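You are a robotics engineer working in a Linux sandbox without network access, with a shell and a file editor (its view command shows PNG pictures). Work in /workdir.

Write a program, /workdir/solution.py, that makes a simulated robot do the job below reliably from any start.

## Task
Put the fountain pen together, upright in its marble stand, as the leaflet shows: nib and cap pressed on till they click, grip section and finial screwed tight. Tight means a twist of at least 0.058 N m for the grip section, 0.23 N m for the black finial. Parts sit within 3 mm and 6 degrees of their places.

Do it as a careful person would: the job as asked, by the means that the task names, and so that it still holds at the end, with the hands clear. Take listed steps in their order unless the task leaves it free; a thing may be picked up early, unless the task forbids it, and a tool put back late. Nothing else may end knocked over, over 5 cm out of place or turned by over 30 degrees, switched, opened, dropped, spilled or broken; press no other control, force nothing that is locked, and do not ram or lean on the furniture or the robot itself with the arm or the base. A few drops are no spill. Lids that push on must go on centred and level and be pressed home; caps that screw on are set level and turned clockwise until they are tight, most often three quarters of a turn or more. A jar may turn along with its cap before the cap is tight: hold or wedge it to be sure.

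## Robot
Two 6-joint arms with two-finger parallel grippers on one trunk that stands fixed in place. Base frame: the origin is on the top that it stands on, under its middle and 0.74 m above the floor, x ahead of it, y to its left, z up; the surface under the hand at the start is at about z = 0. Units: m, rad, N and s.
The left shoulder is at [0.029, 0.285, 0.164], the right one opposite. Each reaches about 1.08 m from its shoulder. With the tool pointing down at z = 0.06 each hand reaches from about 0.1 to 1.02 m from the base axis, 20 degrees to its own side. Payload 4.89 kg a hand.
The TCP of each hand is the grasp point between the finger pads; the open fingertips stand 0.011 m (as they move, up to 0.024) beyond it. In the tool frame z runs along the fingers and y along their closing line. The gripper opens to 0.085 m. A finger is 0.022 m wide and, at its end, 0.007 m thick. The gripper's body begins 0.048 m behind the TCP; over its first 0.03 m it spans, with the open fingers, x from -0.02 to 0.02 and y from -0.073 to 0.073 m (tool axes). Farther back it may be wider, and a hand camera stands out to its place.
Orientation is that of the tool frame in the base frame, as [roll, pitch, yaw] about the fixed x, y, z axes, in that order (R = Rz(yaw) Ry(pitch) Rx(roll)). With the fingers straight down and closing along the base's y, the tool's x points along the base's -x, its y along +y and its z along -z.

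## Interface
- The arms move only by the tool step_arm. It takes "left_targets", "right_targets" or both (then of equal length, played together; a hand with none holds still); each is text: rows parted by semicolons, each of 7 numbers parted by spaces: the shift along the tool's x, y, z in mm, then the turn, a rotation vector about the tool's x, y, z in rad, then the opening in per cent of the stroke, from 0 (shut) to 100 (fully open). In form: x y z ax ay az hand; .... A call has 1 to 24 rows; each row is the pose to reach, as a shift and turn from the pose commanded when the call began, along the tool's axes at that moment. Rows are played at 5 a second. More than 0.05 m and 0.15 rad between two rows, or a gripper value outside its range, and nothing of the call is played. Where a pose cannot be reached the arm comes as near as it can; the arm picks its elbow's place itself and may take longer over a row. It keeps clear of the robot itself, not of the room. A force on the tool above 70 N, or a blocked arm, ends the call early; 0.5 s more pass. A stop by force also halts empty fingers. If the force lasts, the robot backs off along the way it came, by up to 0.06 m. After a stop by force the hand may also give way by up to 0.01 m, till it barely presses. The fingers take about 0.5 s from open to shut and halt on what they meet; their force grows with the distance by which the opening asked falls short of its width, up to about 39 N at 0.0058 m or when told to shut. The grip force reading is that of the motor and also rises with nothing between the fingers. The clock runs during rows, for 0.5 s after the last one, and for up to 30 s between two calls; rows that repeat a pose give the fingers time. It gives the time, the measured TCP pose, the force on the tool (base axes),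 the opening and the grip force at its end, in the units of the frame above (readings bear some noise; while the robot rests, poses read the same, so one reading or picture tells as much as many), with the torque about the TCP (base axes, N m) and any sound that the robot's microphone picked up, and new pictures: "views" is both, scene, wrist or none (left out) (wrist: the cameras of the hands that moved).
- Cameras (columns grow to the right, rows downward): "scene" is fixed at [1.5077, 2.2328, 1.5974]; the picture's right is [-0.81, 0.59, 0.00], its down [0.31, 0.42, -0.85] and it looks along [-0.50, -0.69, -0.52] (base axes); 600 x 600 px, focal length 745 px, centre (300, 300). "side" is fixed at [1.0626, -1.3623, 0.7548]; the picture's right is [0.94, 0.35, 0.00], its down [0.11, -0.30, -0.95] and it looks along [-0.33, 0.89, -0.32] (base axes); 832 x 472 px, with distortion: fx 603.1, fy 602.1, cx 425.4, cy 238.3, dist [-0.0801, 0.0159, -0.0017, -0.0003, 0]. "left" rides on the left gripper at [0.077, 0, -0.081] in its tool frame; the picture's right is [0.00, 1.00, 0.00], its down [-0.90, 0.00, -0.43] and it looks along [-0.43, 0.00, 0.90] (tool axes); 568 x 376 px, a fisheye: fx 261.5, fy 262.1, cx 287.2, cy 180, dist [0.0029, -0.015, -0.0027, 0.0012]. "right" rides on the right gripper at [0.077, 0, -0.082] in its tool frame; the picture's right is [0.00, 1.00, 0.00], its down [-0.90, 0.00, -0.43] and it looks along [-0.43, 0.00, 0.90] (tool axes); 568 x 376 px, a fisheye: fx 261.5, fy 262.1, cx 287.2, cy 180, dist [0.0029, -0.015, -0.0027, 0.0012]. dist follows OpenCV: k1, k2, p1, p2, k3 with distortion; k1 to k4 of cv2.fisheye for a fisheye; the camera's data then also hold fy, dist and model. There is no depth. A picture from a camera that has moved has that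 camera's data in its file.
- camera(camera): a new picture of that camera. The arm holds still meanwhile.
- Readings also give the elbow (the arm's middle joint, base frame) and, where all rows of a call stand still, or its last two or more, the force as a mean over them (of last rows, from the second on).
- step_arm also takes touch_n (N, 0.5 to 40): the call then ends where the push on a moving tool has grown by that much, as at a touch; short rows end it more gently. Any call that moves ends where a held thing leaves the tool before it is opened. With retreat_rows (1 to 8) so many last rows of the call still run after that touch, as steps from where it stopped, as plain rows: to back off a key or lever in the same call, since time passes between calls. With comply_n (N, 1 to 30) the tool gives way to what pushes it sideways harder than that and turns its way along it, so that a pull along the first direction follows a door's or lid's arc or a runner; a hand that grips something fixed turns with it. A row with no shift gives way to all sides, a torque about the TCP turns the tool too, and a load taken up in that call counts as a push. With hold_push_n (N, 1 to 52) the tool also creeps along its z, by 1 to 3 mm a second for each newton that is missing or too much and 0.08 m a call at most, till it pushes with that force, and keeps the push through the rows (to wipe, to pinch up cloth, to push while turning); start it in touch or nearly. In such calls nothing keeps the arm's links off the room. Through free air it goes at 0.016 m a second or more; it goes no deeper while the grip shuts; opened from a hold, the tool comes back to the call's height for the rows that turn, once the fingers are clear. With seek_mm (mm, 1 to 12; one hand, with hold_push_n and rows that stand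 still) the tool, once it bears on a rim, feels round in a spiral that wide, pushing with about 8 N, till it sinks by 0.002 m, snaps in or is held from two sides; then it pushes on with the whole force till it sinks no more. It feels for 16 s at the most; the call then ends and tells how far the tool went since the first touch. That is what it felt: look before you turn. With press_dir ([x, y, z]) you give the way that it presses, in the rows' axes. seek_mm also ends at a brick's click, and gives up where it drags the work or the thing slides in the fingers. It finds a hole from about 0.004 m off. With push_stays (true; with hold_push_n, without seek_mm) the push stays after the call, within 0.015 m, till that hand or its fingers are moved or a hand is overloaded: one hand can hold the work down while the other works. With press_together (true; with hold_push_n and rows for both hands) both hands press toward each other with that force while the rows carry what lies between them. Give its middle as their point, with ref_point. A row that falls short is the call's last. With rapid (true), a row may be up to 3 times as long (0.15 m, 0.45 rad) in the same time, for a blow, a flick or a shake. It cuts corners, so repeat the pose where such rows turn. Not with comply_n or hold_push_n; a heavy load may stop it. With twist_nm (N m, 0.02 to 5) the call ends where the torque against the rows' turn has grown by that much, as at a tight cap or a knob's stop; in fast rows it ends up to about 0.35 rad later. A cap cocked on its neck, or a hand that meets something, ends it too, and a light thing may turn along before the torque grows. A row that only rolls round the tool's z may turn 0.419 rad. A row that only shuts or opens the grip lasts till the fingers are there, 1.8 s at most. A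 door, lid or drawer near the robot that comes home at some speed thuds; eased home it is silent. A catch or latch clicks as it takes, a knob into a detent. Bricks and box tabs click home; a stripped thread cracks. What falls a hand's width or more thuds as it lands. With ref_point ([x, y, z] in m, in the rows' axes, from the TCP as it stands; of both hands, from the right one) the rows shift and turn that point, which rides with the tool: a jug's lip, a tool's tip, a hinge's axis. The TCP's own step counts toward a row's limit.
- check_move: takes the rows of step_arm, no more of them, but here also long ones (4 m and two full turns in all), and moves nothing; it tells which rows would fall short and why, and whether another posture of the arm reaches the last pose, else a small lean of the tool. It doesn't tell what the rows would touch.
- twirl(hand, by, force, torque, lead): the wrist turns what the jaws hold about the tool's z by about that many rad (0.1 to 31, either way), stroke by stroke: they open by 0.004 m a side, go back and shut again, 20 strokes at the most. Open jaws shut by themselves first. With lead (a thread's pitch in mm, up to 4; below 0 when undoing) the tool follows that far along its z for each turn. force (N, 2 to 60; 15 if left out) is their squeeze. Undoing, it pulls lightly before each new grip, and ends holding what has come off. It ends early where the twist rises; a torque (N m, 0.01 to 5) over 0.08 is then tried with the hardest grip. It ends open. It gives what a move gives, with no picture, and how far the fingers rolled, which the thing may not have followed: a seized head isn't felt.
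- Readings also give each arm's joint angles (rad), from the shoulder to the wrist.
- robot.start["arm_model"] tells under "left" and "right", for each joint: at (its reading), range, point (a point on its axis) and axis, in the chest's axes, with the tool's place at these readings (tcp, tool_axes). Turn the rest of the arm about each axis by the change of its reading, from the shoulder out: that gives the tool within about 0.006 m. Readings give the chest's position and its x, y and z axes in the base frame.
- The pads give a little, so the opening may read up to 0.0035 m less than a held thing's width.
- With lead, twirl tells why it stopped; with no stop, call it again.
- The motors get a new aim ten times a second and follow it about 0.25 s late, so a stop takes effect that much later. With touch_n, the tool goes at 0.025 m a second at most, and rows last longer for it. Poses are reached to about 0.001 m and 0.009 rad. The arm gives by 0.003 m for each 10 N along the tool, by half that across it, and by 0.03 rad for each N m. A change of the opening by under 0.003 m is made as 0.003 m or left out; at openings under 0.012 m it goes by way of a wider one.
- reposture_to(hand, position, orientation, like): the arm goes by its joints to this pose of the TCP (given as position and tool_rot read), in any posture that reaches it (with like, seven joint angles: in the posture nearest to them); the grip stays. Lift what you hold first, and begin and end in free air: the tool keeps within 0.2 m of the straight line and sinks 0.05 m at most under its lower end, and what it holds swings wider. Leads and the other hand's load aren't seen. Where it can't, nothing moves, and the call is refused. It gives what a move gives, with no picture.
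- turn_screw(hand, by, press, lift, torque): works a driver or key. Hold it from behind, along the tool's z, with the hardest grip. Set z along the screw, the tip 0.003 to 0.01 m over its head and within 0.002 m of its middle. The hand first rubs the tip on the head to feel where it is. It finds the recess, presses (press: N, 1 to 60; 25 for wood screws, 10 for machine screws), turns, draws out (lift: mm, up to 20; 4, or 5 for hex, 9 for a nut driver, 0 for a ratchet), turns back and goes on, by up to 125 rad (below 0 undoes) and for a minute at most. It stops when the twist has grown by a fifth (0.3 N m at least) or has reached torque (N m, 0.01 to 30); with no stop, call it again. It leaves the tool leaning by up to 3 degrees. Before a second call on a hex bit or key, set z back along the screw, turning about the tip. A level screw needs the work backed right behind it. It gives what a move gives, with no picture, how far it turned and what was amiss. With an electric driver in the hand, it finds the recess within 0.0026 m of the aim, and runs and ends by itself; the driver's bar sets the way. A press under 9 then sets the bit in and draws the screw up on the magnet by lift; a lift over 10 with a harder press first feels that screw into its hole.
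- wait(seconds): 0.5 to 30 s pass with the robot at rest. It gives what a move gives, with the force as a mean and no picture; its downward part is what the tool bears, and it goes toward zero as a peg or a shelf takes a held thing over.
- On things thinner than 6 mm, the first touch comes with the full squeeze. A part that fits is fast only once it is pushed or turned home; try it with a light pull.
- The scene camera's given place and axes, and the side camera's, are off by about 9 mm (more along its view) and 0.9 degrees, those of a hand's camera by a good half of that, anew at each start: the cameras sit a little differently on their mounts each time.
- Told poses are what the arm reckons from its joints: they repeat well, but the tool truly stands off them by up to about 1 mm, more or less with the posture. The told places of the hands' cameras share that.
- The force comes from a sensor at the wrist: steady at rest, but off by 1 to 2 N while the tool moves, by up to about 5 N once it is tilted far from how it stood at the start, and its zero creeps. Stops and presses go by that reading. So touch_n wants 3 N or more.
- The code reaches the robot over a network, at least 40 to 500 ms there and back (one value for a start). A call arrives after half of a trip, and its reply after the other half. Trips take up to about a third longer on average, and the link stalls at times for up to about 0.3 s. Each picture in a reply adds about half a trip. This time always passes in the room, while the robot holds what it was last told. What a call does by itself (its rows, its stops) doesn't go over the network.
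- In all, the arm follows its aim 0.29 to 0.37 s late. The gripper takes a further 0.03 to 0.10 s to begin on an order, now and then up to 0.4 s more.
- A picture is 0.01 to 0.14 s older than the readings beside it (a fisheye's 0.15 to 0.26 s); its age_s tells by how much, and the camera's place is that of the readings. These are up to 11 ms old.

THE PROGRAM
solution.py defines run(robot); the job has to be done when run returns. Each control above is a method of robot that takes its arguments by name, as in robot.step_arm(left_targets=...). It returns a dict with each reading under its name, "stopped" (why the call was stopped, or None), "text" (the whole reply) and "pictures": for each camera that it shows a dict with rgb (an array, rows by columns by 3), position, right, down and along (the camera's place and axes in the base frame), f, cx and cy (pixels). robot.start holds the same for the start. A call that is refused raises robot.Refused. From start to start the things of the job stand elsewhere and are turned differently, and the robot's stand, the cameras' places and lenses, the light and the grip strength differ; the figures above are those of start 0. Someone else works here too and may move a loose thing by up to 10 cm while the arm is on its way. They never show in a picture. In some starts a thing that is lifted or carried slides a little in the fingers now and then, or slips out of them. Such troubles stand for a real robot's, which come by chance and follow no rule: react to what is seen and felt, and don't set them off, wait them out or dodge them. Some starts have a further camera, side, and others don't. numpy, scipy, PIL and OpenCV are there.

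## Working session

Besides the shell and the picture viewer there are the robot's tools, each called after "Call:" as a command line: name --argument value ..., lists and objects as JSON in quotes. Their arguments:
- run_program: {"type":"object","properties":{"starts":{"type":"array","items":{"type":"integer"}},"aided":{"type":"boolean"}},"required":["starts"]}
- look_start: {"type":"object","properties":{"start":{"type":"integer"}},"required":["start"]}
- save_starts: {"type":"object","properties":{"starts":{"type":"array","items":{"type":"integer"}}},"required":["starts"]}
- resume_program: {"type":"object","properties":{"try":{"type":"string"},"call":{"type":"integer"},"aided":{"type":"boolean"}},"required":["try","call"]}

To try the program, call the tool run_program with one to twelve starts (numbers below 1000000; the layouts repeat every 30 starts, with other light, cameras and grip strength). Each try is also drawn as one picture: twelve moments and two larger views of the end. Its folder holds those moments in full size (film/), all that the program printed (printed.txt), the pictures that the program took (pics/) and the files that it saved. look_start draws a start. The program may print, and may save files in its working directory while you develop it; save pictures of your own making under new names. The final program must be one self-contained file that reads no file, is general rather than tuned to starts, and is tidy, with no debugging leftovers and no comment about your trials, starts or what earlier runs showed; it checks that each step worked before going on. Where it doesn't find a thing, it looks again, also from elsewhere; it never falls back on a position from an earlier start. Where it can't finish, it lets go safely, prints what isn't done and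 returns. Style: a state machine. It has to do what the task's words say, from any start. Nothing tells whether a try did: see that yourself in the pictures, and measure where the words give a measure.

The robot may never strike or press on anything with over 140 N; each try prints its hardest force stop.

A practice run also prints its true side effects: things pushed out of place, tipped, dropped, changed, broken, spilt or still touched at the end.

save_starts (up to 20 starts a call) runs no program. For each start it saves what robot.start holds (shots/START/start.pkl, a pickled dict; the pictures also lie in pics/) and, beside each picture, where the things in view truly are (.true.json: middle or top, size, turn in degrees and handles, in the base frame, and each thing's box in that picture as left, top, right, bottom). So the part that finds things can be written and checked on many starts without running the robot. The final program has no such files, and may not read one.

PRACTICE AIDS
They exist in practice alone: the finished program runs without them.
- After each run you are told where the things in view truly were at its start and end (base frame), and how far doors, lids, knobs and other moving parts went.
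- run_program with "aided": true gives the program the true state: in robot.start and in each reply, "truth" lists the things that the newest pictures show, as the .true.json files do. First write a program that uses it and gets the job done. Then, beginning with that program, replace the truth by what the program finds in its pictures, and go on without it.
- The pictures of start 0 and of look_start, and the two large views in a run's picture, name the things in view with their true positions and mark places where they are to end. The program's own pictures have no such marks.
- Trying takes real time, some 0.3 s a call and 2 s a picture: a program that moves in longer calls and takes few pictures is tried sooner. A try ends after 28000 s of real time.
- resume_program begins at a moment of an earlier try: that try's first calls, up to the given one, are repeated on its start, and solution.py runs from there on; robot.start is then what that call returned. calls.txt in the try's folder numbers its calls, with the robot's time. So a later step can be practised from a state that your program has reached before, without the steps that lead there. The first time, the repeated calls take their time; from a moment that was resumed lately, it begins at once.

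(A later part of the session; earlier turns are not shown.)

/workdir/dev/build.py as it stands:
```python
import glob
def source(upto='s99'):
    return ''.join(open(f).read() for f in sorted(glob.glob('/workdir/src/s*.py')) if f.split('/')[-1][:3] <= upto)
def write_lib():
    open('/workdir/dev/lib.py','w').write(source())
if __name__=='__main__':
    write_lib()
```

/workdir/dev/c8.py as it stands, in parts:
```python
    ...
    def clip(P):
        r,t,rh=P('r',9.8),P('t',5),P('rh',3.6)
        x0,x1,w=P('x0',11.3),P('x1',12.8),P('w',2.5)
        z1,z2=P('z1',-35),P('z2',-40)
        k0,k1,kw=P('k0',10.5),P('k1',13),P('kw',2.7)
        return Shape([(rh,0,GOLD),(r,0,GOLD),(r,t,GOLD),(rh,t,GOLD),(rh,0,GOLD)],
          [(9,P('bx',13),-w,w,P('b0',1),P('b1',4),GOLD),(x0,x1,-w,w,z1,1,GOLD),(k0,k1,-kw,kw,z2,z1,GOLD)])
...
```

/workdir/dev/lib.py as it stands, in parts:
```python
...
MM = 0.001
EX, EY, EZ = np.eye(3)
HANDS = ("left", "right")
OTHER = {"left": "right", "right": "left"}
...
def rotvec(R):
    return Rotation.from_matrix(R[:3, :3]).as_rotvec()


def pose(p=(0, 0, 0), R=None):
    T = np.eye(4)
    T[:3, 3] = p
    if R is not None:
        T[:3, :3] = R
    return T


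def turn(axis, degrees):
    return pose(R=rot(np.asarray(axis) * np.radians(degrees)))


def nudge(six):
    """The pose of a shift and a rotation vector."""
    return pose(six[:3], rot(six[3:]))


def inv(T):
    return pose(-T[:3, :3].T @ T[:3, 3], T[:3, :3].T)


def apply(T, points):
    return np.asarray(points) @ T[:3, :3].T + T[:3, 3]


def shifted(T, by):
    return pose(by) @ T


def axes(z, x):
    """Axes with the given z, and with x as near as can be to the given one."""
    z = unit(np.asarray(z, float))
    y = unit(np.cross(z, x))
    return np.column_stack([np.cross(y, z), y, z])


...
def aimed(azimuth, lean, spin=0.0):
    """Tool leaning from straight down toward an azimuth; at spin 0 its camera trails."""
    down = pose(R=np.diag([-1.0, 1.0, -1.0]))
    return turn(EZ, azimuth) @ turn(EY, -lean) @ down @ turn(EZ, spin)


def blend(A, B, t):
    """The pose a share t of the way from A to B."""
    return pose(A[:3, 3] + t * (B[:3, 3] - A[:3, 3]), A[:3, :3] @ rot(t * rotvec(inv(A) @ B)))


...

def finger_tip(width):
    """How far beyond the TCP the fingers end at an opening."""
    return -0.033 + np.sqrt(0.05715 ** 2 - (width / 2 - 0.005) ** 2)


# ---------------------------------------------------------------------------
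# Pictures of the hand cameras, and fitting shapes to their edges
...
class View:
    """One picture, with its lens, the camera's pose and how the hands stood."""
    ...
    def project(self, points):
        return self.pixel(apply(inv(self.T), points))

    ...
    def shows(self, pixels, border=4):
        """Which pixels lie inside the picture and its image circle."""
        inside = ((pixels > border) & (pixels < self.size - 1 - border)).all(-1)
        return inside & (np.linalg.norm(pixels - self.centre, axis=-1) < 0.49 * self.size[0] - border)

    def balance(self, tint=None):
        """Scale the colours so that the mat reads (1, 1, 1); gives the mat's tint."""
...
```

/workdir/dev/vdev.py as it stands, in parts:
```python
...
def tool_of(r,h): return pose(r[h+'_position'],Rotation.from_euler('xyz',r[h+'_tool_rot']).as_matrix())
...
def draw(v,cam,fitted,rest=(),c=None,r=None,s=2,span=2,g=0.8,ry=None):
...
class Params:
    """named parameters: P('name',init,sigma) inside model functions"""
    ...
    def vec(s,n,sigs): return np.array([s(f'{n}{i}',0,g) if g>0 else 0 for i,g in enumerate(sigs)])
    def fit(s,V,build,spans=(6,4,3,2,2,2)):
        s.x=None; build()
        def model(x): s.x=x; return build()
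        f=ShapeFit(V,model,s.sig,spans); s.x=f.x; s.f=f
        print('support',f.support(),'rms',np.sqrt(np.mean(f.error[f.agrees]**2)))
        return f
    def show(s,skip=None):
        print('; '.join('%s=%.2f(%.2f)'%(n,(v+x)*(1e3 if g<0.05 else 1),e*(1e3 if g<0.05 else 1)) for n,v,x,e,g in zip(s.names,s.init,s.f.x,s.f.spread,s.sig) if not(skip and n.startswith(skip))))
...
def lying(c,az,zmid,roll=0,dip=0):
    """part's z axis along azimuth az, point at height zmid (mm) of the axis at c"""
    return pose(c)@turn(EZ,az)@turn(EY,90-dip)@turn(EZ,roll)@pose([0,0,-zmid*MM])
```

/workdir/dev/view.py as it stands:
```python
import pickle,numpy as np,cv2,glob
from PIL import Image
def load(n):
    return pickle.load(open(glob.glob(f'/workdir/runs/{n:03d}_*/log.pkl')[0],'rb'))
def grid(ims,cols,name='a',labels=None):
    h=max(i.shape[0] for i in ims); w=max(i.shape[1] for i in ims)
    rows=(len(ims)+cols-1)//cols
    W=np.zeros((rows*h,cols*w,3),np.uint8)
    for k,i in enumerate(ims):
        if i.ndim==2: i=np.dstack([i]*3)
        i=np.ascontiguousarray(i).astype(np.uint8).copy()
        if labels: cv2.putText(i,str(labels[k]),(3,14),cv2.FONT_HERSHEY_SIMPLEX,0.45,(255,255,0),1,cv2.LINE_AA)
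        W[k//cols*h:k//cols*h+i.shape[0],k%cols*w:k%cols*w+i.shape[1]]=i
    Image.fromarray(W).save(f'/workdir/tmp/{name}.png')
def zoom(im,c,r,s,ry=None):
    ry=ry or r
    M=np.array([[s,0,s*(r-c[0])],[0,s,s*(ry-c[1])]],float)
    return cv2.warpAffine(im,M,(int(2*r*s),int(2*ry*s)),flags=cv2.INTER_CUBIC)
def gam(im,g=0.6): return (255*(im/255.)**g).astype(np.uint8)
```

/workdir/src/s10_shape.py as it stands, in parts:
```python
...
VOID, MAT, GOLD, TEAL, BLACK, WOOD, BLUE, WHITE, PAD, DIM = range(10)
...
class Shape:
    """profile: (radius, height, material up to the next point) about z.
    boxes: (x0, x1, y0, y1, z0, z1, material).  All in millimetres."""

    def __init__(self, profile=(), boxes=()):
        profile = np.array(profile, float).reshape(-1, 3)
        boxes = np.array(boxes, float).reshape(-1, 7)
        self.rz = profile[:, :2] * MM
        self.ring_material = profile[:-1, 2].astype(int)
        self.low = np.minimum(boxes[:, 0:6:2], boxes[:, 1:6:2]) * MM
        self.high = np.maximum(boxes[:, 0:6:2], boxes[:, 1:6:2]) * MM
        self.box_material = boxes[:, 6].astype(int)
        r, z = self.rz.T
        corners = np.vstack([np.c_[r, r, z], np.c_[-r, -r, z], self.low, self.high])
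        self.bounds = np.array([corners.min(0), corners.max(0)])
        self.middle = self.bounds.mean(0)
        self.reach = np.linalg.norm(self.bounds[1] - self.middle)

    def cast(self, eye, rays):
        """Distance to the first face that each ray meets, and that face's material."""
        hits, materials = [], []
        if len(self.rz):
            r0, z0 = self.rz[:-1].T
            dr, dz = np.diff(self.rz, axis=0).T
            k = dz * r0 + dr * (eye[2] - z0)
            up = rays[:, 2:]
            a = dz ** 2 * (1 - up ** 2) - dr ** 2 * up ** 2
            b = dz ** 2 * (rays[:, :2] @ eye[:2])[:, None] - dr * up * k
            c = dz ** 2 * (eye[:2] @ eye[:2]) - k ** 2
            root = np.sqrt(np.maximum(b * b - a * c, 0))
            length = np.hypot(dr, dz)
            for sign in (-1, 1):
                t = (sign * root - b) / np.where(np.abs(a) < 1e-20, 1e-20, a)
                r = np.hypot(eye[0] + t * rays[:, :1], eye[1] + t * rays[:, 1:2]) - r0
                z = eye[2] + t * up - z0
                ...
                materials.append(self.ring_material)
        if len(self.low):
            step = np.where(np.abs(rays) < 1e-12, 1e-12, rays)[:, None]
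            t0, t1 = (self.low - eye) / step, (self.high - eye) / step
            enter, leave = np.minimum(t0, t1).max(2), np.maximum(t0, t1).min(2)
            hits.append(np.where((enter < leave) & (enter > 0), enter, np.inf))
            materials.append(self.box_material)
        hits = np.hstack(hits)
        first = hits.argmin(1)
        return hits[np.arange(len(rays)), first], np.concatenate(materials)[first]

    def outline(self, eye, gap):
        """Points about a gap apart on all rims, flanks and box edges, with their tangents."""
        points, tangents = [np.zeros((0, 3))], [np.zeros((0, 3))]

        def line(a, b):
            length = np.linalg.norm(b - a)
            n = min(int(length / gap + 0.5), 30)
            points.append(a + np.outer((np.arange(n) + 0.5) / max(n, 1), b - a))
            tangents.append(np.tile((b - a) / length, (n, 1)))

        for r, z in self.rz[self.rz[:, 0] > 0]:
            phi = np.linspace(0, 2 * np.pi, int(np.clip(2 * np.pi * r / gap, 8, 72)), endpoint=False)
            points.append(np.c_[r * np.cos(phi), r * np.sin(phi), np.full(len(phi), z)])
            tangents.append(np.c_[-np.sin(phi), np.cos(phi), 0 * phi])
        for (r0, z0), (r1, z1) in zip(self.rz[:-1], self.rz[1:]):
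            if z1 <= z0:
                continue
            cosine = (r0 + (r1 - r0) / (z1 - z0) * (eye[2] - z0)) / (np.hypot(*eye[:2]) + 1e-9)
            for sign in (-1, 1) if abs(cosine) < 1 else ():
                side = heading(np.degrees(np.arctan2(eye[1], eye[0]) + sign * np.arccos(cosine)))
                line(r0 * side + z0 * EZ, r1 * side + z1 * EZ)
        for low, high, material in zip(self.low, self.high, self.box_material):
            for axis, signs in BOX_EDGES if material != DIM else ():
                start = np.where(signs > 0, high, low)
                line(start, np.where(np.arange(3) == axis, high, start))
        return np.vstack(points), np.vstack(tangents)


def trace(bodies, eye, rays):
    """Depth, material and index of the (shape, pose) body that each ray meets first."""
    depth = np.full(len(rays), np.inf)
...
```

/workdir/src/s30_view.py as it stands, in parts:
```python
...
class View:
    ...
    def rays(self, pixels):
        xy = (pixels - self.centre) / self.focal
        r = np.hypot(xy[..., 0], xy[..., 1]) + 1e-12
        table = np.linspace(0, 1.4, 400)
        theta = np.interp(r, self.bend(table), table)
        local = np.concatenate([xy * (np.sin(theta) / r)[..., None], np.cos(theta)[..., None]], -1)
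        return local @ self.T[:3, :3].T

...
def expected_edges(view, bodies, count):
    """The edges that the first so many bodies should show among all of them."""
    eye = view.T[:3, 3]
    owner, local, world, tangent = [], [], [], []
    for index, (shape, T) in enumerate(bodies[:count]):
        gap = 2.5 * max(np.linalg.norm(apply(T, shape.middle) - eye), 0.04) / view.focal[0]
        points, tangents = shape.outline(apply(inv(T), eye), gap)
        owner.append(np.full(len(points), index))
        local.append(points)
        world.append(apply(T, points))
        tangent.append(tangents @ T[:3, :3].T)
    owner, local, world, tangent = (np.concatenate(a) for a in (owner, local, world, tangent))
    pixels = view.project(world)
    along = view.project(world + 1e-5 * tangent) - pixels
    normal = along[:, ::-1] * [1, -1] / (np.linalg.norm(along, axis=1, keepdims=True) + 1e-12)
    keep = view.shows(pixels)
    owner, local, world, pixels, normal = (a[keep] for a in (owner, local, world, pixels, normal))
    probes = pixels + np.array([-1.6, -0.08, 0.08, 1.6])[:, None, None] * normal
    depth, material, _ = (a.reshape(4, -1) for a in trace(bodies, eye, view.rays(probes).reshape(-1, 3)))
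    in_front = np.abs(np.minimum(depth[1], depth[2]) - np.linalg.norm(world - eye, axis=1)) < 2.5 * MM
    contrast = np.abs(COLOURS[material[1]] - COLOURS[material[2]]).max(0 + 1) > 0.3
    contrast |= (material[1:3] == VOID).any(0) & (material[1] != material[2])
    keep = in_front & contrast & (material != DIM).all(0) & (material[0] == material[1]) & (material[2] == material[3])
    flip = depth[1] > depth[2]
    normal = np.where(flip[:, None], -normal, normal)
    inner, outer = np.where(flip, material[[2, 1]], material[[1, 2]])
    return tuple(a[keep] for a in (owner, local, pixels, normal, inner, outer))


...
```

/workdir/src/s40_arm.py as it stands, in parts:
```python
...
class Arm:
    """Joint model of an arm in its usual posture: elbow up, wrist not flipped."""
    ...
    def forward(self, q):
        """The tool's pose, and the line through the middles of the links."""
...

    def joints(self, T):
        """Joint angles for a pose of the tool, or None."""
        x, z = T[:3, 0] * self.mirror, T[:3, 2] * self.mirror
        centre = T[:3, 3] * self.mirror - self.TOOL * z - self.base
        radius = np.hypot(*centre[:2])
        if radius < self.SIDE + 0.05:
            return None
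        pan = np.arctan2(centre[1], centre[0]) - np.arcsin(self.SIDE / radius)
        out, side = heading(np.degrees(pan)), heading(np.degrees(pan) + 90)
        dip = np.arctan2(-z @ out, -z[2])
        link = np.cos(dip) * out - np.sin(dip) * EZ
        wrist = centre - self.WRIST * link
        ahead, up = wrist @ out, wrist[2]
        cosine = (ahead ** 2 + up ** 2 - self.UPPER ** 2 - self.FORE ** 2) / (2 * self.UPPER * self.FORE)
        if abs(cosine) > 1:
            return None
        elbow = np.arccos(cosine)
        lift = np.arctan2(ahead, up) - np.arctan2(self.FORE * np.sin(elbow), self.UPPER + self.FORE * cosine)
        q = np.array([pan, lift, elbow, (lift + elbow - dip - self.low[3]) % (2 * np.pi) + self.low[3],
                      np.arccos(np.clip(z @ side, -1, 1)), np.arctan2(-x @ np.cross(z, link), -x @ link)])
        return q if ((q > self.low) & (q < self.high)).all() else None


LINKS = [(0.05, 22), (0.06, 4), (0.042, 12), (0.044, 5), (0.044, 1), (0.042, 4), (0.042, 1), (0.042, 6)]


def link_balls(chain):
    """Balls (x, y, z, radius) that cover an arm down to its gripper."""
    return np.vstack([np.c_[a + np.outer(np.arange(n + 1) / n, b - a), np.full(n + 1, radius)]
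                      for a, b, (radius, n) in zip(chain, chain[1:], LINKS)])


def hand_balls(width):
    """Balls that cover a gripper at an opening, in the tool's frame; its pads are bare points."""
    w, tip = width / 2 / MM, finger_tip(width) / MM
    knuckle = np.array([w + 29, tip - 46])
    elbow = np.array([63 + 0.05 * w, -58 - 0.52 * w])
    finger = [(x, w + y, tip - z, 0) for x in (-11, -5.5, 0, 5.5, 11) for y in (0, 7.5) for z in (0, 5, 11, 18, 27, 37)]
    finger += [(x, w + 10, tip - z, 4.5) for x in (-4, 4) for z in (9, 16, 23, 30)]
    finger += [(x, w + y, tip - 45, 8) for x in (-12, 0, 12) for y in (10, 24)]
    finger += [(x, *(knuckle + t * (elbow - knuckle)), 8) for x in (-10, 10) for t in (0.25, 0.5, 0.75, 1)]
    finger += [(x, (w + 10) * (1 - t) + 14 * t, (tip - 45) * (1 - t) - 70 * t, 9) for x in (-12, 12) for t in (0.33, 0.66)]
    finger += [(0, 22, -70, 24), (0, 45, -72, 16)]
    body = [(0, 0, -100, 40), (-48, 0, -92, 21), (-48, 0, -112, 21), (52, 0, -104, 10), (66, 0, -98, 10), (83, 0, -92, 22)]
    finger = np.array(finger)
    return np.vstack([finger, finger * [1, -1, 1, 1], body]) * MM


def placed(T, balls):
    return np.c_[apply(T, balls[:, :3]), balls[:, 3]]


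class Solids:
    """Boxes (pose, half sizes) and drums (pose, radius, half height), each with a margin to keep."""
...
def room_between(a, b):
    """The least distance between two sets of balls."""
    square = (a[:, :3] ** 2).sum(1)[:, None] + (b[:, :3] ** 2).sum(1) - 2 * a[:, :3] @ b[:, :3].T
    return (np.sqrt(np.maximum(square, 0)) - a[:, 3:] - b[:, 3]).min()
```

View /workdir/tmp/a.png

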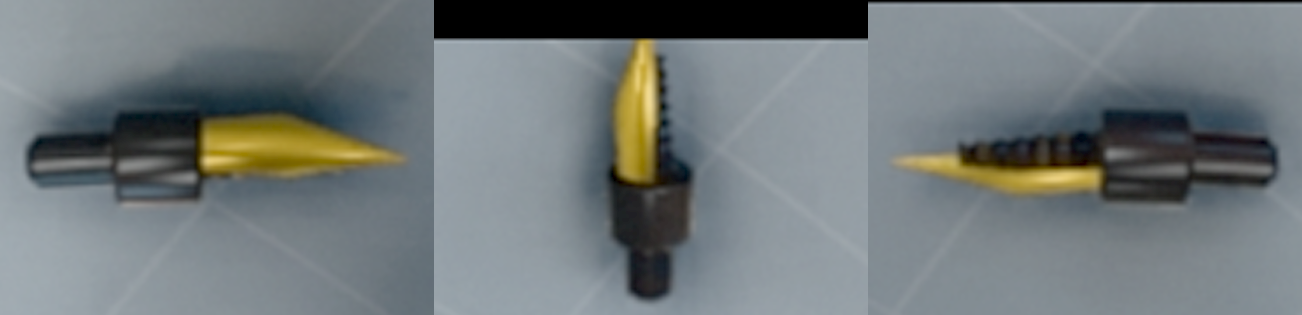

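```bash
cd /workdir && python - <<'EOF'
import re
s=open('src/s10_shape.py').read()
s=s.replace('''    """profile: (radius, height, material up to the next point) about z.
    boxes: (x0, x1, y0, y1, z0, z1, material).  All in millimetres."""

    def __init__(self, profile=(), boxes=()):
''','''    """profile: (radius, height, material up to the next point) about z.
    boxes: (x0, x1, y0, y1, z0, z1, material).  All in millimetres.
    extras: further (shape, pose) pairs; these poses may also squash."""

    def __init__(self, profile=(), boxes=(), extras=()):
''')
s=s.replace('''        r, z = self.rz.T
        corners = np.vstack([np.c_[r, r, z], np.c_[-r, -r, z], self.low, self.high])
''','''        self.extras = [(shape, T, np.linalg.inv(T)) for shape, T in extras]
        r, z = self.rz.T
        corners = np.vstack([np.c_[r, r, z], np.c_[-r, -r, z], self.low, self.high]
                            + [apply(T, shape.bounds) for shape, T in extras])
''')
s=s.replace("a = dz ** 2 * (1 - up ** 2) - dr ** 2 * up ** 2","a = dz ** 2 * (rays[:, :2] ** 2).sum(1, keepdims=True) - dr ** 2 * up ** 2")
s=s.replace('''        first = hits.argmin(1)
        return hits[np.arange(len(rays)), first], np.concatenate(materials)[first]
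''','''        depth, material = hits.min(1), np.concatenate(materials)[hits.argmin(1)]
        for shape, _, into in self.extras:
            t, m = shape.cast(apply(into, eye), rays @ into[:3, :3].T)
            depth, material = np.minimum(t, depth), np.where(t < depth, m, material)
        return depth, material
''')
s=s.replace('''                line(start, np.where(np.arange(3) == axis, high, start))
''','''                line(start, np.where(np.arange(3) == axis, high, start))
        for shape, T, into in self.extras:
            more, directions = shape.outline(apply(into, eye), gap)
            points.append(apply(T, more))
            tangents.append(directions @ T[:3, :3].T)
''')
open('src/s10_shape.py','w').write(s)
s=open('src/s30_view.py').read().replace('.max(0 + 1)','.max(1)'); open('src/s30_view.py','w').write(s)
EOF
cd dev && cat > c11.py <<'EOF'
from c8 import *
V=[v for v in pickle.load(open('/workdir/tmp/V5.pkl','rb')) if v.tag=='nib']
P=Params()
base=Shape([(0,0,BLACK),(2.2,0,BLACK),(2.8,1,BLACK),(2.8,9,BLACK),(4.9,9,BLACK),(4.9,17.8,BLACK),(0,17.8,BLACK)])
for roll in (-110,-70,70,110):
  P=Params()
  def build():
    T=pose(P.vec('p',[.002,.002,.001]))@lying([0.428,0.156,0.014],127,19.5,roll)@nudge(P.vec('r',[0,0,0,.03,.03,.3]))
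    leaf=Shape([(P('l0',3.3),17.8,GOLD),(P('l1',4.3),P('z1',27,2),GOLD),(P('l2',2),33,GOLD),(0.3,39,GOLD),(0,39,GOLD)])
    feed=Shape([(P('f0',2.8),17.8,BLACK),(P('f1',1.8),P('zf',32,2),BLACK),(0,P('zf',32,2),BLACK)])
    A=pose([P('lx',1.3)*MM,0,0])@np.diag([P('ls',0.5,.2),1,1,1]); A[0,2]=P('shear',0,.06); A[0,3]-=A[0,2]*0.028
    F=pose([P('fx',-1.2)*MM,0,0])@np.diag([P('fs',0.8,.2),1,1,1])
    return [(v.T,[(base,T),(leaf,T@A),(feed,T@F)],v.scene) for v in V]
  import lib,vdev
  lib.inv=vdev.inv=np.linalg.inv
  def trace2(bodies,eye,rays): 
    depth = np.full(len(rays), np.inf); material = np.full(len(rays), VOID); owner = np.full(len(rays), -1)
    for index,(shape,T) in enumerate(bodies):
        I=np.linalg.inv(T); t,m=shape.cast(apply(I,eye),rays@I[:3,:3].T); c=t<depth; depth[c],material[c],owner[c]=t[c],m[c],index
    return depth,material,owner
  lib.trace=trace2
  print(roll); P.fit(V,build,(6,4,3,2,2,2)); P.show(); M=build()
  grid([draw(v,*m,c=[0.428,0.156,0.014],r=62,ry=45,s=3.5) for v,m in zip(V,M)],3,f'n{roll}')
EOF
python c11.py
```

```text
-110Traceback (most recent call last):
  File "/workdir/dev/c11.py", line 22, in <module>
    print(roll); P.fit(V,build,(6,4,3,2,2,2)); P.show(); M=build()
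                 ~~~~~^^^^^^^^^^^^^^^^^^^^^^^
  File "/workdir/dev/vdev.py", line 65, in fit
    f=ShapeFit(V,model,s.sig,spans); s.x=f.x; s.f=f
  File "/workdir/dev/lib.py", line 353, in __init__
    self.match(span)
    ~~~~~~~~~~^^^^^^
  File "/workdir/dev/vdev.py", line 26, in match
    super().match(span)
    ~~~~~~~~~~~~~^^^^^^
  File "/workdir/dev/lib.py", line 372, in match
    owner, local, pixels, normal, inner, outer = expected_edges(view, fitted + rest, len(fitted))
                                                 ~~~~~~~~~~~~~~^^^^^^^^^^^^^^^^^^^^^^^^^^^^^^^^^^
  File "/workdir/dev/lib.py", line 307, in expected_edges
    depth, material, _ = (a.reshape(4, -1) for a in trace(bodies, eye, view.rays(probes).reshape(-1, 3)))
                                                    ~~~~~^^^^^^^^^^^^^^^^^^^^^^^^^^^^^^^^^^^^^^^^^^^^^^^
  File "/workdir/dev/c11.py", line 19, in trace2
    I=np.linalg.inv(T); t,m=shape.cast(apply(I,eye),rays@I[:3,:3].T); c=t<depth; depth[c],material[c],owner[c]=t[c],m[c],index
                            ~~~~~~~~~~^^^^^^^^^^^^^^^^^^^^^^^^^^^^^^
  File "/workdir/dev/lib.py", line 145, in cast
    for shape, _, into in self.extras:
                          ^^^^^^^^^^^
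AttributeError: 'Shape' object has no attribute 'extras'
```

```bash
cd /workdir/dev && sed -i "s/^base=Shape/for v in V: v.scene=[b for b in v.scene if not setattr(b[0],'extras',[])]\nbase=Shape/" c11.py && python c11.py
```

```text
-110
support (np.float64(0.8346883468834688), 308) rms 0.35125204416660355
p0=-0.22(0.08); p1=0.14(0.08); p2=-0.61(0.16); r3=-2.09(7.79); r4=2.58(8.80); r5=0.38(0.06); l0=3.87(0.48); l1=4.26(0.41); z1=26.71(0.52); l2=1.97(0.26); f0=2.78(0.97); f1=1.80(1.00); zf=32.00(2.00); lx=-0.86(0.19); ls=0.60(0.08); shear=0.05(0.02); fx=-1.16(0.97); fs=0.80(0.20)
-70
support (np.float64(0.8089005235602095), 309) rms 0.3529751111863053
p0=-0.23(0.08); p1=0.14(0.08); p2=-0.62(0.16); r3=-0.74(7.33); r4=3.25(9.00); r5=-0.23(0.09); l0=3.30(0.49); l1=4.16(0.43); z1=26.48(0.44); l2=1.87(0.25); f0=2.54(0.83); f1=1.77(1.00); zf=31.99(2.00); lx=-0.95(0.19); ls=0.64(0.09); shear=0.06(0.02); fx=-1.50(0.68); fs=0.76(0.18)
70
support (np.float64(0.8954802259887006), 317) rms 0.33949637824862944
p0=-0.24(0.08); p1=0.11(0.08); p2=-0.61(0.16); r3=3.09(7.62); r4=-6.06(8.54); r5=0.39(0.11); l0=3.49(0.44); l1=4.16(0.42); z1=26.52(0.55); l2=1.85(0.26); f0=2.80(0.61); f1=1.16(0.62); zf=31.97(0.36); lx=0.98(0.21); ls=0.65(0.10); shear=-0.05(0.02); fx=-0.41(0.57); fs=0.77(0.18)
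110
support (np.float64(0.8629032258064516), 321) rms 0.34162248974738296
p0=-0.26(0.08); p1=0.13(0.08); p2=-0.60(0.16); r3=-2.26(7.26); r4=-7.11(9.23); r5=-0.16(0.09); l0=3.64(0.45); l1=4.21(0.43); z1=26.76(0.46); l2=1.95(0.25); f0=2.79(0.58); f1=1.13(0.65); zf=31.89(0.26); lx=1.26(0.21); ls=0.53(0.08); shear=-0.07(0.02); fx=-0.38(0.56); fs=0.77(0.17)
```

```bash
cd /workdir && cat > src/s20_things.py <<'EOF'


# ---------------------------------------------------------------------------
# The things.  Parts have z along the pen, from their lower end.  The board's
# frame lies on the mat under the stand's socket, with x toward its front.
# ---------------------------------------------------------------------------

def turned(*steps, bore=0.0, floor=0.0):
    """A profile from (radius, top, material) steps; a bore goes down to a floor, or through."""
    profile, z = [(bore if floor == 0 else 0, 0, steps[0][2])], 0
    for r, top, material in steps:
        profile += [(r, z, material), (r, top, material)]
        z = top
    profile.append((bore, z, material))
    if bore:
        profile += [(bore, floor, material), (0, floor, material)] if floor else [(bore, 0, material)]
    return [point for point, following in zip(profile, profile[1:] + [()]) if point[:2] != following[:2]]


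def peg(x, y, *steps):
    return Shape(turned(*[(r, top, WOOD) for r, top in steps])), pose([x * MM, y * MM, 0])


def squashed(profile, scale, offset, shear=0.0):
    """A turned profile, flattened along x and set off the axis."""
    T = pose([offset * MM, 0, 0])
    T[0, 0], T[0, 2] = scale, shear
    return Shape(profile), T


MAT_TOP = 0.009
SHEET = Shape(boxes=[(-170, 190, -380, 380, -9, 0, MAT)])
MARBLE = Shape(boxes=[(-39.7, 39.7, -49.7, 49.7, 0, 22, WHITE)])
SOCKET = Shape([(12, 22, GOLD), (12, 52, GOLD), (8.5, 52, GOLD), (8.5, 24, GOLD), (0, 24, GOLD)])
PEGS = [peg(90, -120, (16, 25)), peg(90, -200, (11.6, 26)), peg(-10, -120, (8.5, 12), (5.5, 18)),
        peg(-10, -200, (11, 3), (3.5, 9)), peg(-10, 120, (6.9, 45), (2, 50)), peg(-10, 200, (6.9, 7), (2.5, 14)),
        peg(90, 120, (11, 3), (4.8, 15)), peg(90, 200, (13, 3), (6.7, 23))]
FIXTURES = PEGS + [(SOCKET, pose()), (MARBLE, pose())]
# What the arms keep clear of besides: the top, the leaflet and the counter (pose, half sizes, margin).
SURROUNDINGS = [(pose([0, 0, -0.05]), (0.8, 1.2, 0.05), 0.0),
                (pose([-0.168, 0, -MAT_TOP]) @ turn(EY, -30) @ pose([0, 0, 0.153]), (0.002, 0.21, 0.153), 0.002),
                (pose([-0.4, 0.93, 0.1]), (0.6, 0.3, 0.11), 0.015)]


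class Part:
    """A part of the pen.  In millimetres: its width in the jaws, the zone of its length that the
    pads may bear on, how far down they may reach, and the height of its place over the mat."""

    def __init__(self, name, shape, width, zone, lowest, seat, rests, holder=None, front=False, joint=None):
        self.name, self.shape, self.rests, self.front, self.joint = name, shape, rests, front, joint
        self.width, self.zone, self.lowest, self.seat = width * MM, np.array(zone) * MM, lowest * MM, seat * MM
        self.holder = None if holder is None else pose(np.array(holder) * MM)
        self.length = shape.bounds[1, 2]


def lying(radius, roll=0.0):
    return pose([0, 0, radius * MM]) @ turn(EY, 90) @ turn(EZ, roll)


def inverted(length):
    return pose([0, 0, length * MM]) @ turn(EY, 180)


BARREL = Part("barrel", Shape(turned((7.8, 65, TEAL), (6.2, 79, GOLD), bore=4.6, floor=6)),
              width=15.6, zone=(35, 64), lowest=42, seat=24, rests=[lying(7.8), pose()], holder=(90, -120, 4))
CARTRIDGE = Part("ink cartridge", Shape(turned((3.4, 66, BLUE), (3.4, 68, WHITE), (2.2, 73, WHITE))),
                 width=6.8, zone=(40, 68), lowest=56, seat=30, rests=[lying(3.4)], holder=(90, -200, 4))
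BAND = Part("gold band", Shape(turned((9.7, 6, GOLD), bore=6.7)),
            width=19.4, zone=(0, 6), lowest=1, seat=89, rests=[pose(), lying(9.7)], holder=(-10, -120, 12))
GRIP = Part("grip section", Shape([(0, 0, BLACK), (7.45, 0, BLACK), (7.4, 8, BLACK), (6.95, 15, BLACK), (6.5, 22, BLACK),
                                   (7.4, 26.7, BLACK), (7.1, 28, BLACK), (0, 28, BLACK)]),
            width=14.8, zone=(2, 16), lowest=3, seat=95, rests=[lying(7.4), pose(), inverted(28)], joint="screw")
NIB = Part("gold nib", Shape([(0, 0, BLACK), (2.2, 0, BLACK), (2.8, 1, BLACK), (2.8, 9, BLACK), (4.9, 9, BLACK),
                              (4.9, 17.8, BLACK), (0, 17.8, BLACK)],
                             extras=[squashed([(3.55, 17.8, GOLD), (4.3, 26.7, GOLD), (2, 33, GOLD), (0.3, 39, GOLD),
                                               (0, 39, GOLD)], 0.58, 2.8, -0.06),
                                     squashed([(2.8, 17.8, BLACK), (1.2, 32, BLACK), (0, 32, BLACK)], 0.8, -0.5)]),
           width=9.8, zone=(9, 17.8), lowest=10.5, seat=114, rests=[lying(4.8, roll) for roll in (0, 90, 180, 270)],
           front=True, joint="click")
CAP = Part("cap", Shape([(0, 0, TEAL)] + turned((9.5, 64.5, TEAL), (2.9, 76, GOLD))[1:]),
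           width=19, zone=(30, 64), lowest=38, seat=95, rests=[lying(9.5), pose()], joint="click")
CLIP = Part("pocket clip", Shape(turned((9.6, 4.7, GOLD), bore=3.8),
                                 boxes=[(9, 12.8, -2.4, 2.4, 1, 3.8, GOLD), (11.8, 12.9, -2.4, 2.4, -35, 1, GOLD),
                                        (10.9, 13, -2.5, 2.5, -40, -35, GOLD)]),
            width=19.2, zone=(0, 4.7), lowest=0.7, seat=160, rests=[lying(9.6, 51), lying(9.6, -51), inverted(4.7)],
            front=True)
FINIAL = Part("black finial", Shape([(0, 0, BLACK), (8.9, 0, BLACK), (8.9, 10.5, BLACK), (7.8, 13.4, BLACK),
                                     (5.4, 16.2, BLACK), (2.5, 17.7, BLACK), (0, 18, BLACK)]),
              width=17.8, zone=(0, 10.5), lowest=2, seat=165, rests=[pose(), lying(8.9), inverted(18)], joint="screw")
PARTS = [BARREL, CARTRIDGE, BAND, GRIP, NIB, CAP, CLIP, FINIAL]
EOF
python - <<'EOF'
s=open('/workdir/src/s40_arm.py').read()
s=s.replace('''def hand_balls(width):''','''def finger_tip(width):
    """How far beyond the TCP the fingers end at an opening."""
    return -0.033 + np.sqrt(0.05715 ** 2 - (width / 2 - 0.005) ** 2)


def hand_balls(width):''')
s=s.replace('''def placed(T, balls):''','''def hand_shape(width):
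    """A gripper as the cameras see it: only the inner faces of its pads give edges."""
    w, tip = width / 2 / MM, finger_tip(width) / MM
    finger = [(-10.3, 10.3, w, w + 1.3, tip - 37.5, tip, PAD), (-10.31, 10.31, w + 1.3, w + 7.5, tip - 37.5, tip + 0.01, DIM),
              (-9, 9, w + 6, w + 17, tip - 42, tip - 2, DIM), (-22, 22, w - 1, w + 39, tip - 55, tip - 39, DIM),
              (-20, 20, 0, 75, -90, tip - 50, DIM)]
    mirrored = [(x0, x1, -y0, -y1, *rest) for x0, x1, y0, y1, *rest in finger]
    return Shape(boxes=finger + mirrored + [(-42, 42, -42, 42, -290, -50, DIM), (-70, 100, -20, 20, -125, -95, DIM)])


def placed(T, balls):''')
open('/workdir/src/s40_arm.py','w').write(s)
EOF
cat > src/s50_rig.py <<'EOF'


# ---------------------------------------------------------------------------
# The robot: readings, rows and pictures
# ---------------------------------------------------------------------------

STROKE = 0.085
MOUNT = pose([0.077, 0, -0.081], axes([-0.4307, 0, 0.9025], EY))


class Trouble(Exception):
    """A step did not work."""


class Rig:
    def __init__(self, robot):
        self.robot = robot
        self.read = dict(robot.start)
        self.arms = {hand: Arm(robot.start, hand) for hand in HANDS}
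        self.offset = {hand: np.zeros(3) for hand in HANDS}
        self.mount = {hand: MOUNT for hand in HANDS}
        self.tint = {hand: None for hand in HANDS}
        self.opening = {hand: min(self.width(hand), STROKE) for hand in HANDS}

    def call(self, name, **arguments):
        try:
            reply = getattr(self.robot, name)(**arguments)
        except self.robot.Refused as refusal:
            raise Trouble(f"{name} was refused: {refusal}") from None
        self.read.update(reply)
        return reply

    def tool(self, hand):
        R = Rotation.from_euler("xyz", self.read[hand + "_tool_rot"]).as_matrix()
        return pose(self.offset[hand] + self.read[hand + "_position"], R)

    def width(self, hand):
        return self.read[hand + "_grip_width"]

    def force(self, hand):
        return np.array(self.read[hand + "_contact_force"])

    def torque(self, hand):
        return np.array(self.read[hand + "_wrist_torque"])

    def rows(self, hand, steps, **options):
        """Play rows, each a pose in the tool's present frame."""
        share = 100 * np.clip(self.opening[hand] / STROKE, 0, 1)
        text = ";".join("%.2f %.2f %.2f %.4f %.4f %.4f %.1f" % (*T[:3, 3] / MM, *rotvec(T), share) for T in steps)
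        return self.call("step_arm", **{hand + "_targets": text}, **options)

    def play(self, hand, poses, **options):
        """Follow poses, one to a row, until a call is stopped; gives the last reply."""
        for first in range(0, len(poses), 22):
            here = inv(self.tool(hand))
            reply = self.rows(hand, [here @ T for T in poses[first:first + 22]], **options)
            if reply["stopped"]:
                break
        return reply

    def slide(self, hand, goal, step=0.012, **options):
        """Go straight to a pose, by rows of a given length."""
        here = self.tool(hand)
        way = inv(here) @ goal
        count = int(max(np.linalg.norm(way[:3, 3]) / step, np.linalg.norm(rotvec(way)) / 0.1)) + 1
        return self.play(hand, [blend(here, goal, (i + 1) / count) for i in range(count)], **options)

    def jaws(self, hand, opening):
        self.opening[hand] = opening
        return self.rows(hand, [pose()] * 2)

    def look(self, hand):
        picture = self.call("camera", camera=hand)["pictures"][hand]
        view = View(picture, hand, {h: self.tool(h) for h in HANDS}, {h: self.width(h) for h in HANDS})
        view.T = view.tools[hand] @ self.mount[hand]
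        self.tint[hand] = view.balance(self.tint[hand])
        return view
EOF
cat > src/s60_plan.py <<'EOF'


# ---------------------------------------------------------------------------
# What is where, and ways for the arms among it
# ---------------------------------------------------------------------------

class Scene:
    """Where the board and the parts are believed to be."""

    def __init__(self):
        self.board = None
        self.place = {}
        self.held = {}

    def bodies(self, without=()):
        """The fixtures and the parts that are not in a hand, as (shape, pose)."""
        fixtures = [(shape, self.board @ T) for shape, T in FIXTURES]
        return fixtures + [(part.shape, T) for part, T in self.place.items() if part not in without]

    def solids(self, without=()):
        boxes, drums = [(self.board @ T, half, margin) for T, half, margin in SURROUNDINGS], []
        for shape, T in self.bodies(without):
            boxes += [(T @ pose(middle), half, 0.0) for middle, half in shape.boxes()]
            drums += [(T @ pose(z * EZ), r, half, 0.0) for z, r, half in shape.drums()]
        return Solids(boxes, drums)

    def seat(self, part, spin=0.0):
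        return self.board @ pose(part.seat * EZ) @ turn(EZ, spin)


def arm_balls(arm, q, gripper):
    T, chain = arm.forward(q)
    return link_balls(chain), placed(T, gripper)


class Space:
    """The room that one arm has at an opening, with a load (part, pose in the tool) or without."""

    TRANSIT = 0.015

    def __init__(self, rig, hand, solids, width, load=None, other=None):
        self.arm, self.solids, self.other = rig.arms[hand], solids, other
        self.gripper = hand_balls(width)
        if load is not None:
            self.gripper = np.vstack([placed(load[1], load[0].shape.balls()), self.gripper])

    def balls(self, T):
        return np.vstack(arm_balls(self.arm, self.arm.joints(T, strict=False), self.gripper))

    def room_at(self, q):
        links, gripper = arm_balls(self.arm, q, self.gripper)
        balls = np.vstack([links, gripper])
        room = min(self.solids.room(balls), room_between(gripper[-8:], links[FOREARM]))
        return room if self.other is None else min(room, room_between(balls, self.other) - 0.004)

    def room(self, *poses):
        """The least room at some poses; it is -1 where one is out of reach."""
        joints = [self.arm.joints(T) for T in poses]
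        return -1.0 if any(q is None for q in joints) else min(self.room_at(q) for q in joints)

    def leg(self, a, b, pace=1.0):
        """Joint angles on a straight way, a row apart, slow at both ends."""
        poses = [self.arm.forward(a + t * (b - a))[0] for t in np.linspace(0, 1, 9)]
        steps = [inv(A) @ B for A, B in zip(poses, poses[1:])]
        rows = 8 * max(max(np.linalg.norm(S[:3, 3]) / 0.044, np.linalg.norm(rotvec(S)) / 0.135) for S in steps)
        speeds = np.array([0.25, 0.6] + [1.0] * int(max(rows * pace - 0.5, 0)) + [0.6, 0.25])
        return [a + t * (b - a) for t in np.cumsum(speeds) / speeds.sum()]

    def route(self, start, goal):
        """Poses, a row apart, along a free way; None if none is found."""
        ends = [self.arm.joints(start, strict=False), self.arm.joints(goal)]
        if ends[0] is None or ends[1] is None or self.room_at(ends[1]) < 0:
            return None
        slack = [self.room_at(q) - 0.001 for q in ends]

        def clear(q):
            allowed = [room + 0.05 * np.abs(q - end).max() for room, end in zip(slack, ends)]
            return self.room_at(q) >= min(self.TRANSIT, *allowed)

        def free(corners):
            return all(clear(q) for a, b in zip(corners, corners[1:]) for q in self.leg(a, b, pace=2.5))

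        def lifted(T, by):
            return self.arm.joints(shifted(T, by * EZ)) if by else self.arm.joints(T, strict=False)

        lifts = sorted(itertools.product((0, 0.05, 0.11), repeat=2), key=sum)
        detours = [[lifted(start, a), lifted(goal, b)] for a, b in lifts]
        detours = [pair for pair in detours if pair[0] is not None and pair[1] is not None]
        chance = np.random.default_rng(0)
        for attempt in range(len(detours) + 250):
            first, last = detours[attempt % len(detours)]
            between = []
            if attempt >= len(detours):
                via = first + chance.uniform(0.2, 0.8) * (last - first) + chance.normal(0, 0.1 + attempt / 400, 6)
                between = [np.clip(via, self.arm.low, self.arm.high)]
            corners = [ends[0], first, *between, last, ends[1]]
            corners = [ends[0]] + [b for a, b in zip(corners, corners[1:]) if np.abs(b - a).max() > 1e-6]
            if all(clear(q) for q in between) and free(corners):
                way = [self.arm.forward(q)[0] for a, b in zip(corners, corners[1:]) for q in self.leg(a, b)]
                return way or [goal]
        return None


class Mover:
    """Takes the hands from place to place."""

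    def __init__(self, rig, scene):
        self.rig, self.scene = rig, scene

    def space(self, hand, without=(), width=None, other=True):
        """other: True for the other arm as it stands, its balls as they will be, or None."""
        if other is True:
            other = self.space(OTHER[hand], other=None).balls(self.rig.tool(OTHER[hand]))
        width = self.rig.width(hand) if width is None else width
        return Space(self.rig, hand, self.scene.solids(without), width, self.scene.held.get(hand), other)

    def try_go(self, hand, goal, opening=None):
        opening = self.rig.opening[hand] if opening is None else opening
        way = self.space(hand, width=max(opening, self.rig.width(hand))).route(self.rig.tool(hand), goal)
        if way is None:
            return False
        self.rig.opening[hand] = opening
        stopped = self.rig.play(hand, way)["stopped"]
        if stopped:
            raise Trouble(f"the {hand} arm was stopped on its way: {stopped}")
        return True

    def go(self, hand, goal, opening=None):
        """Go to a pose; the other arm makes way if it has to."""
        if not self.try_go(hand, goal, opening):
            self.park(OTHER[hand])
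            if not self.try_go(hand, goal, opening):
                raise Trouble(f"no free way was found for the {hand} arm")

    def park(self, hand):
        side = 1 if hand == "left" else -1
        goal = pose([0.45, 0.5 * side, 0.33]) @ aimed(0, 0)
        if np.linalg.norm((self.rig.tool(hand) - goal)[:3, 3]) > 0.02:
            self.try_go(hand, goal)
EOF
python - <<'EOF'
s=open('/workdir/src/s10_shape.py').read()
s=s.replace('''    def cast(self, eye, rays):''','''    def drums(self):
        """(middle height, radius, half height) of drums that cover what is turned."""
        drums = [((z0 + z1) / 2, max(r0, r1), (z1 - z0) / 2) for (r0, z0), (r1, z1) in zip(self.rz, self.rz[1:]) if z1 > z0]
        return drums + [drum for shape, _, _ in self.extras for drum in shape.drums()]

    def boxes(self):
        return list(zip((self.low + self.high) / 2, (self.high - self.low) / 2))

    def balls(self):
        """Bare points on the shape, for when it is carried."""
        points = [(r * np.cos(phi), r * np.sin(phi), z + end * half) for z, r, half in self.drums()
                  for end in (-1, 1) for phi in np.arange(6) * np.pi / 3]
        points += [middle + half * [1, side, end] for middle, half in self.boxes() for side in (-1, 1) for end in (-1, 0)]
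        return np.c_[points, np.zeros(len(points))]

    def cast(self, eye, rays):''')
open('/workdir/src/s10_shape.py','w').write(s)
s=open('/workdir/src/s40_arm.py').read()
s=s.replace('''    def joints(self, T):
        """Joint angles for a pose of the tool, or None."""''','''    def joints(self, T, strict=True):
        """Joint angles for a pose of the tool, or None; strictly, only inside their ranges."""''')
s=s.replace("return q if ((q > self.low) & (q < self.high)).all() else None","return q if not strict or ((q > self.low) & (q < self.high)).all() else None")
s=s.replace("(lift + elbow - dip - self.low[3]) % (2 * np.pi) + self.low[3],","(lift + elbow - dip + 1.33) % (2 * np.pi) - 1.33,")
s=s.replace('''LINKS = [(0.05, 22), (0.06, 4), (0.042, 12), (0.044, 5), (0.044, 1), (0.042, 4), (0.042, 1), (0.042, 6)]
''','''LINKS = [(0.054, 22), (0.064, 4), (0.046, 12), (0.048, 5), (0.048, 1), (0.046, 4), (0.046, 1), (0.046, 6)]
FOREARM = slice(28, 41)
''')
open('/workdir/src/s40_arm.py','w').write(s)
EOF
cd dev && python -c "
from vdev import *
for p in PARTS: print(p.name,p.shape.rz*1e3, p.shape.ring_material, len(p.shape.balls()))
print(PEGS[2][0].rz)
" | head -70 | tr '\n' ' ' | sed 's/  */ /g'
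```

```text
barrel [[ 0. 0. ] [ 7.8 0. ] [ 7.8 65. ] [ 6.2 65. ] [ 6.2 79. ] [ 4.6 79. ] [ 4.6 6. ] [ 0. 6. ]] [3 3 3 2 2 2 2] 24 ink cartridge [[ 0. 0. ] [ 3.4 0. ] [ 3.4 66. ] [ 3.4 68. ] [ 2.2 68. ] [ 2.2 73. ] [ 0. 73. ]] [6 6 7 7 7 7] 36 gold band [[6.7 0. ] [9.7 0. ] [9.7 6. ] [6.7 6. ] [6.7 0. ]] [2 2 2 2] 12 grip section [[ 0. 0. ] [ 7.45 0. ] [ 7.4 8. ] [ 6.95 15. ] [ 6.5 22. ] [ 7.4 26.7 ] [ 7.1 28. ] [ 0. 28. ]] [4 4 4 4 4 4 4] 60 gold nib [[ 0. 0. ] [ 2.2 0. ] [ 2.8 1. ] [ 2.8 9. ] [ 4.9 9. ] [ 4.9 17.8] [ 0. 17.8]] [4 4 4 4 4 4] 84 cap [[ 0. 0. ] [ 9.5 0. ] [ 9.5 64.5] [ 2.9 64.5] [ 2.9 76. ] [ 0. 76. ]] [3 3 3 2 2] 24 pocket clip [[3.8 0. ] [9.6 0. ] [9.6 4.7] [3.8 4.7] [3.8 0. ]] [2 2 2 2] 24 black finial [[ 0. 0. ] [ 8.9 0. ] [ 8.9 10.5] [ 7.8 13.4] [ 5.4 16.2] [ 2.5 17.7] [ 0. 18. ]] [4 4 4 4 4 4] 60 [[0. 0. ] [0.0085 0. ] [0.0085 0.012 ] [0.0055 0.012 ] [0.0055 0.018 ] [0. 0.018 ]] 
```

```bash
cd /workdir/dev && cat > c12.py <<'EOF'
from vdev import *
import json,glob
def truth(s):
    d={}
    for f in glob.glob(f'/workdir/shots/{s}/pics/*.true.json'):
        for t in json.load(open(f))['things']: d[t['name']]=t
    return d
def startviews(s):
    st=pickle.load(open(f'/workdir/shots/{s}/start.pkl','rb'))
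    V=[View(st['pictures'][h],h,{k:tool_of(st,k) for k in HANDS},{k:st[k+'_grip_width'] for k in HANDS}) for h in HANDS]
    return st,V
if __name__=='__main__':
  ims=[]
  for s in range(30):
    st,V=startviews(s); t=truth(s); c=t['marble pen stand']['centre']; B=pose([c[0],c[1],0.009])
    out=[]
    for v in V:
        g=np.array([[x,y,0] for x in np.arange(-.15,.18,.01) for y in np.arange(-.36,.36,.01)])
        u=v.project(apply(B,g)); u=u[v.shows(u)].astype(int); col=v.rgb[u[:,1],u[:,0]]
        m=np.median(col,0); tint=v.balance()
        out.append('%s true %s est %s lvl %.2f'%(m.astype(int),np.round(np.log(m/m[1])[[0,2]],2),np.round(tint[[0,2]],2),np.median(v.image[u[:,1],u[:,0],1])))
    print(s,*out)
    if s in (1,2,3,5,7,11): ims.append(V[s%2].rgb)
  grid(ims,3)
EOF
python c12.py | sed 's/  */ /g'
```

```text
0 [137 151 162] true [-0.1 0.07] est [-0.1 0.07] lvl 0.98 [154 170 184] true [-0.1 0.08] est [-0.1 0.09] lvl 0.99
1 [117 138 160] true [-0.17 0.15] est [-0.17 0.15] lvl 0.98 [132 148 167] true [-0.11 0.12] est [-0.12 0.12] lvl 1.00
2 [130 133 137] true [-0.02 0.03] est [-0.02 0.04] lvl 0.97 [126 139 151] true [-0.1 0.08] est [-0.11 0.08] lvl 0.98
3 [110 116 119] true [-0.05 0.03] est [-0.06 0.02] lvl 0.95 [122 129 133] true [-0.06 0.03] est [-0.06 0.03] lvl 1.00
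4 [142 153 161] true [-0.07 0.05] est [-0.08 0.05] lvl 0.97 [128 140 146] true [-0.09 0.04] est [-0.09 0.05] lvl 1.00
5 [131 142 157] true [-0.08 0.1 ] est [-0.09 0.1 ] lvl 0.98 [114 122 130] true [-0.07 0.06] est [-0.07 0.07] lvl 0.94
6 [112 117 123] true [-0.04 0.05] est [-0.04 0.05] lvl 0.94 [105 108 116] true [-0.03 0.07] est [-0.03 0.07] lvl 0.99
7 [110 118 127] true [-0.07 0.07] est [-0.07 0.07] lvl 0.96 [159 163 170] true [-0.02 0.04] est [-0.02 0.05] lvl 1.00
8 [106 113 123] true [-0.06 0.08] est [-0.07 0.09] lvl 0.99 [119 127 140] true [-0.07 0.1 ] est [-0.07 0.1 ] lvl 1.00
9 [133 140 154] true [-0.05 0.1 ] est [-0.06 0.1 ] lvl 0.94 [105 118 132] true [-0.12 0.11] est [-0.11 0.12] lvl 0.99
10 [114 122 137] true [-0.07 0.12] est [-0.07 0.11] lvl 0.95 [143 156 176] true [-0.09 0.12] est [-0.09 0.12] lvl 1.00
11 [103 109 122] true [-0.06 0.11] est [-0.06 0.11] lvl 0.98 [ 89 98 114] true [-0.1 0.15] est [-0.11 0.15] lvl 0.97
12 [108 118 130] true [-0.09 0.1 ] est [-0.1 0.09] lvl 0.97 [113 120 127] true [-0.06 0.06] est [-0.07 0.06] lvl 0.99
13 [114 129 144] true [-0.12 0.11] est [-0.13 0.1 ] lvl 0.98 [ 97 115 132] true [-0.17 0.14] est [-0.17 0.14] lvl 0.98
14 [151 159 170] true [-0.05 0.07] est [-0.06 0.06] lvl 0.97 [137 165 186] true [-0.19 0.12] est [-0.19 0.12] lvl 0.99
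15 [121 130 139] true [-0.07 0.07] est [-0.07 0.07] lvl 0.95 [127 141 157] true [-0.1 0.11] est [-0.11 0.11] lvl 1.00
16 [158 177 205] true [-0.11 0.15] est [-0.11 0.15] lvl 0.99 [125 140 164] true [-0.11 0.16] est [-0.11 0.16] lvl 0.97
17 [148 158 170] true [-0.07 0.07] est [-0.08 0.08] lvl 0.96 [110 114 122] true [-0.04 0.07] est [-0.05 0.07] lvl 0.99
18 [110 114 118] true [-0.04 0.03] est [-0.03 0.03] lvl 0.94 [112 119 126] true [-0.06 0.06] est [-0.06 0.06] lvl 0.99
19 [122 126 125] true [-0.03 -0.01] est [-0.03 -0. ] lvl 0.97 [109 111 111] true [-0.02 0. ] est [-0.03 0.01] lvl 0.99
20 [145 153 160] true [-0.05 0.04] est [-0.05 0.05] lvl 0.98 [108 123 136] true [-0.13 0.1 ] est [-0.14 0.1 ] lvl 0.96
21 [86 92 98] true [-0.07 0.06] est [-0.06 0.06] lvl 0.93 [120 128 137] true [-0.06 0.07] est [-0.07 0.07] lvl 1.00
22 [122 131 134] true [-0.07 0.02] est [-0.07 0.03] lvl 0.97 [109 117 122] true [-0.07 0.04] est [-0.08 0.05] lvl 0.99
23 [123 123 127] true [0. 0.03] est [-0. 0.03] lvl 0.97 [152 160 169] true [-0.05 0.05] est [-0.06 0.06] lvl 1.00
24 [109 110 116] true [-0.01 0.05] est [-0.01 0.05] lvl 0.97 [118 122 129] true [-0.03 0.06] est [-0.04 0.06] lvl 0.99
25 [ 99 110 121] true [-0.11 0.1 ] est [-0.11 0.1 ] lvl 0.98 [ 99 122 145] true [-0.21 0.17] est [-0.21 0.17] lvl 1.00
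26 [105 114 131] true [-0.08 0.14] est [-0.09 0.14] lvl 0.97 [101 110 122] true [-0.09 0.1 ] est [-0.09 0.11] lvl 1.00
27 [133 155 180] true [-0.15 0.15] est [-0.15 0.15] lvl 0.98 [ 92 107 124] true [-0.15 0.15] est [-0.16 0.15] lvl 0.99
28 [118 128 138] true [-0.08 0.08] est [-0.08 0.08] lvl 0.98 [ 98 113 125] true [-0.14 0.1 ] est [-0.16 0.11] lvl 0.99
29 [117 129 140] true [-0.1 0.08] est [-0.1 0.08] lvl 0.98 [122 133 145] true [-0.09 0.09] est [-0.08 0.09] lvl 1.00
```

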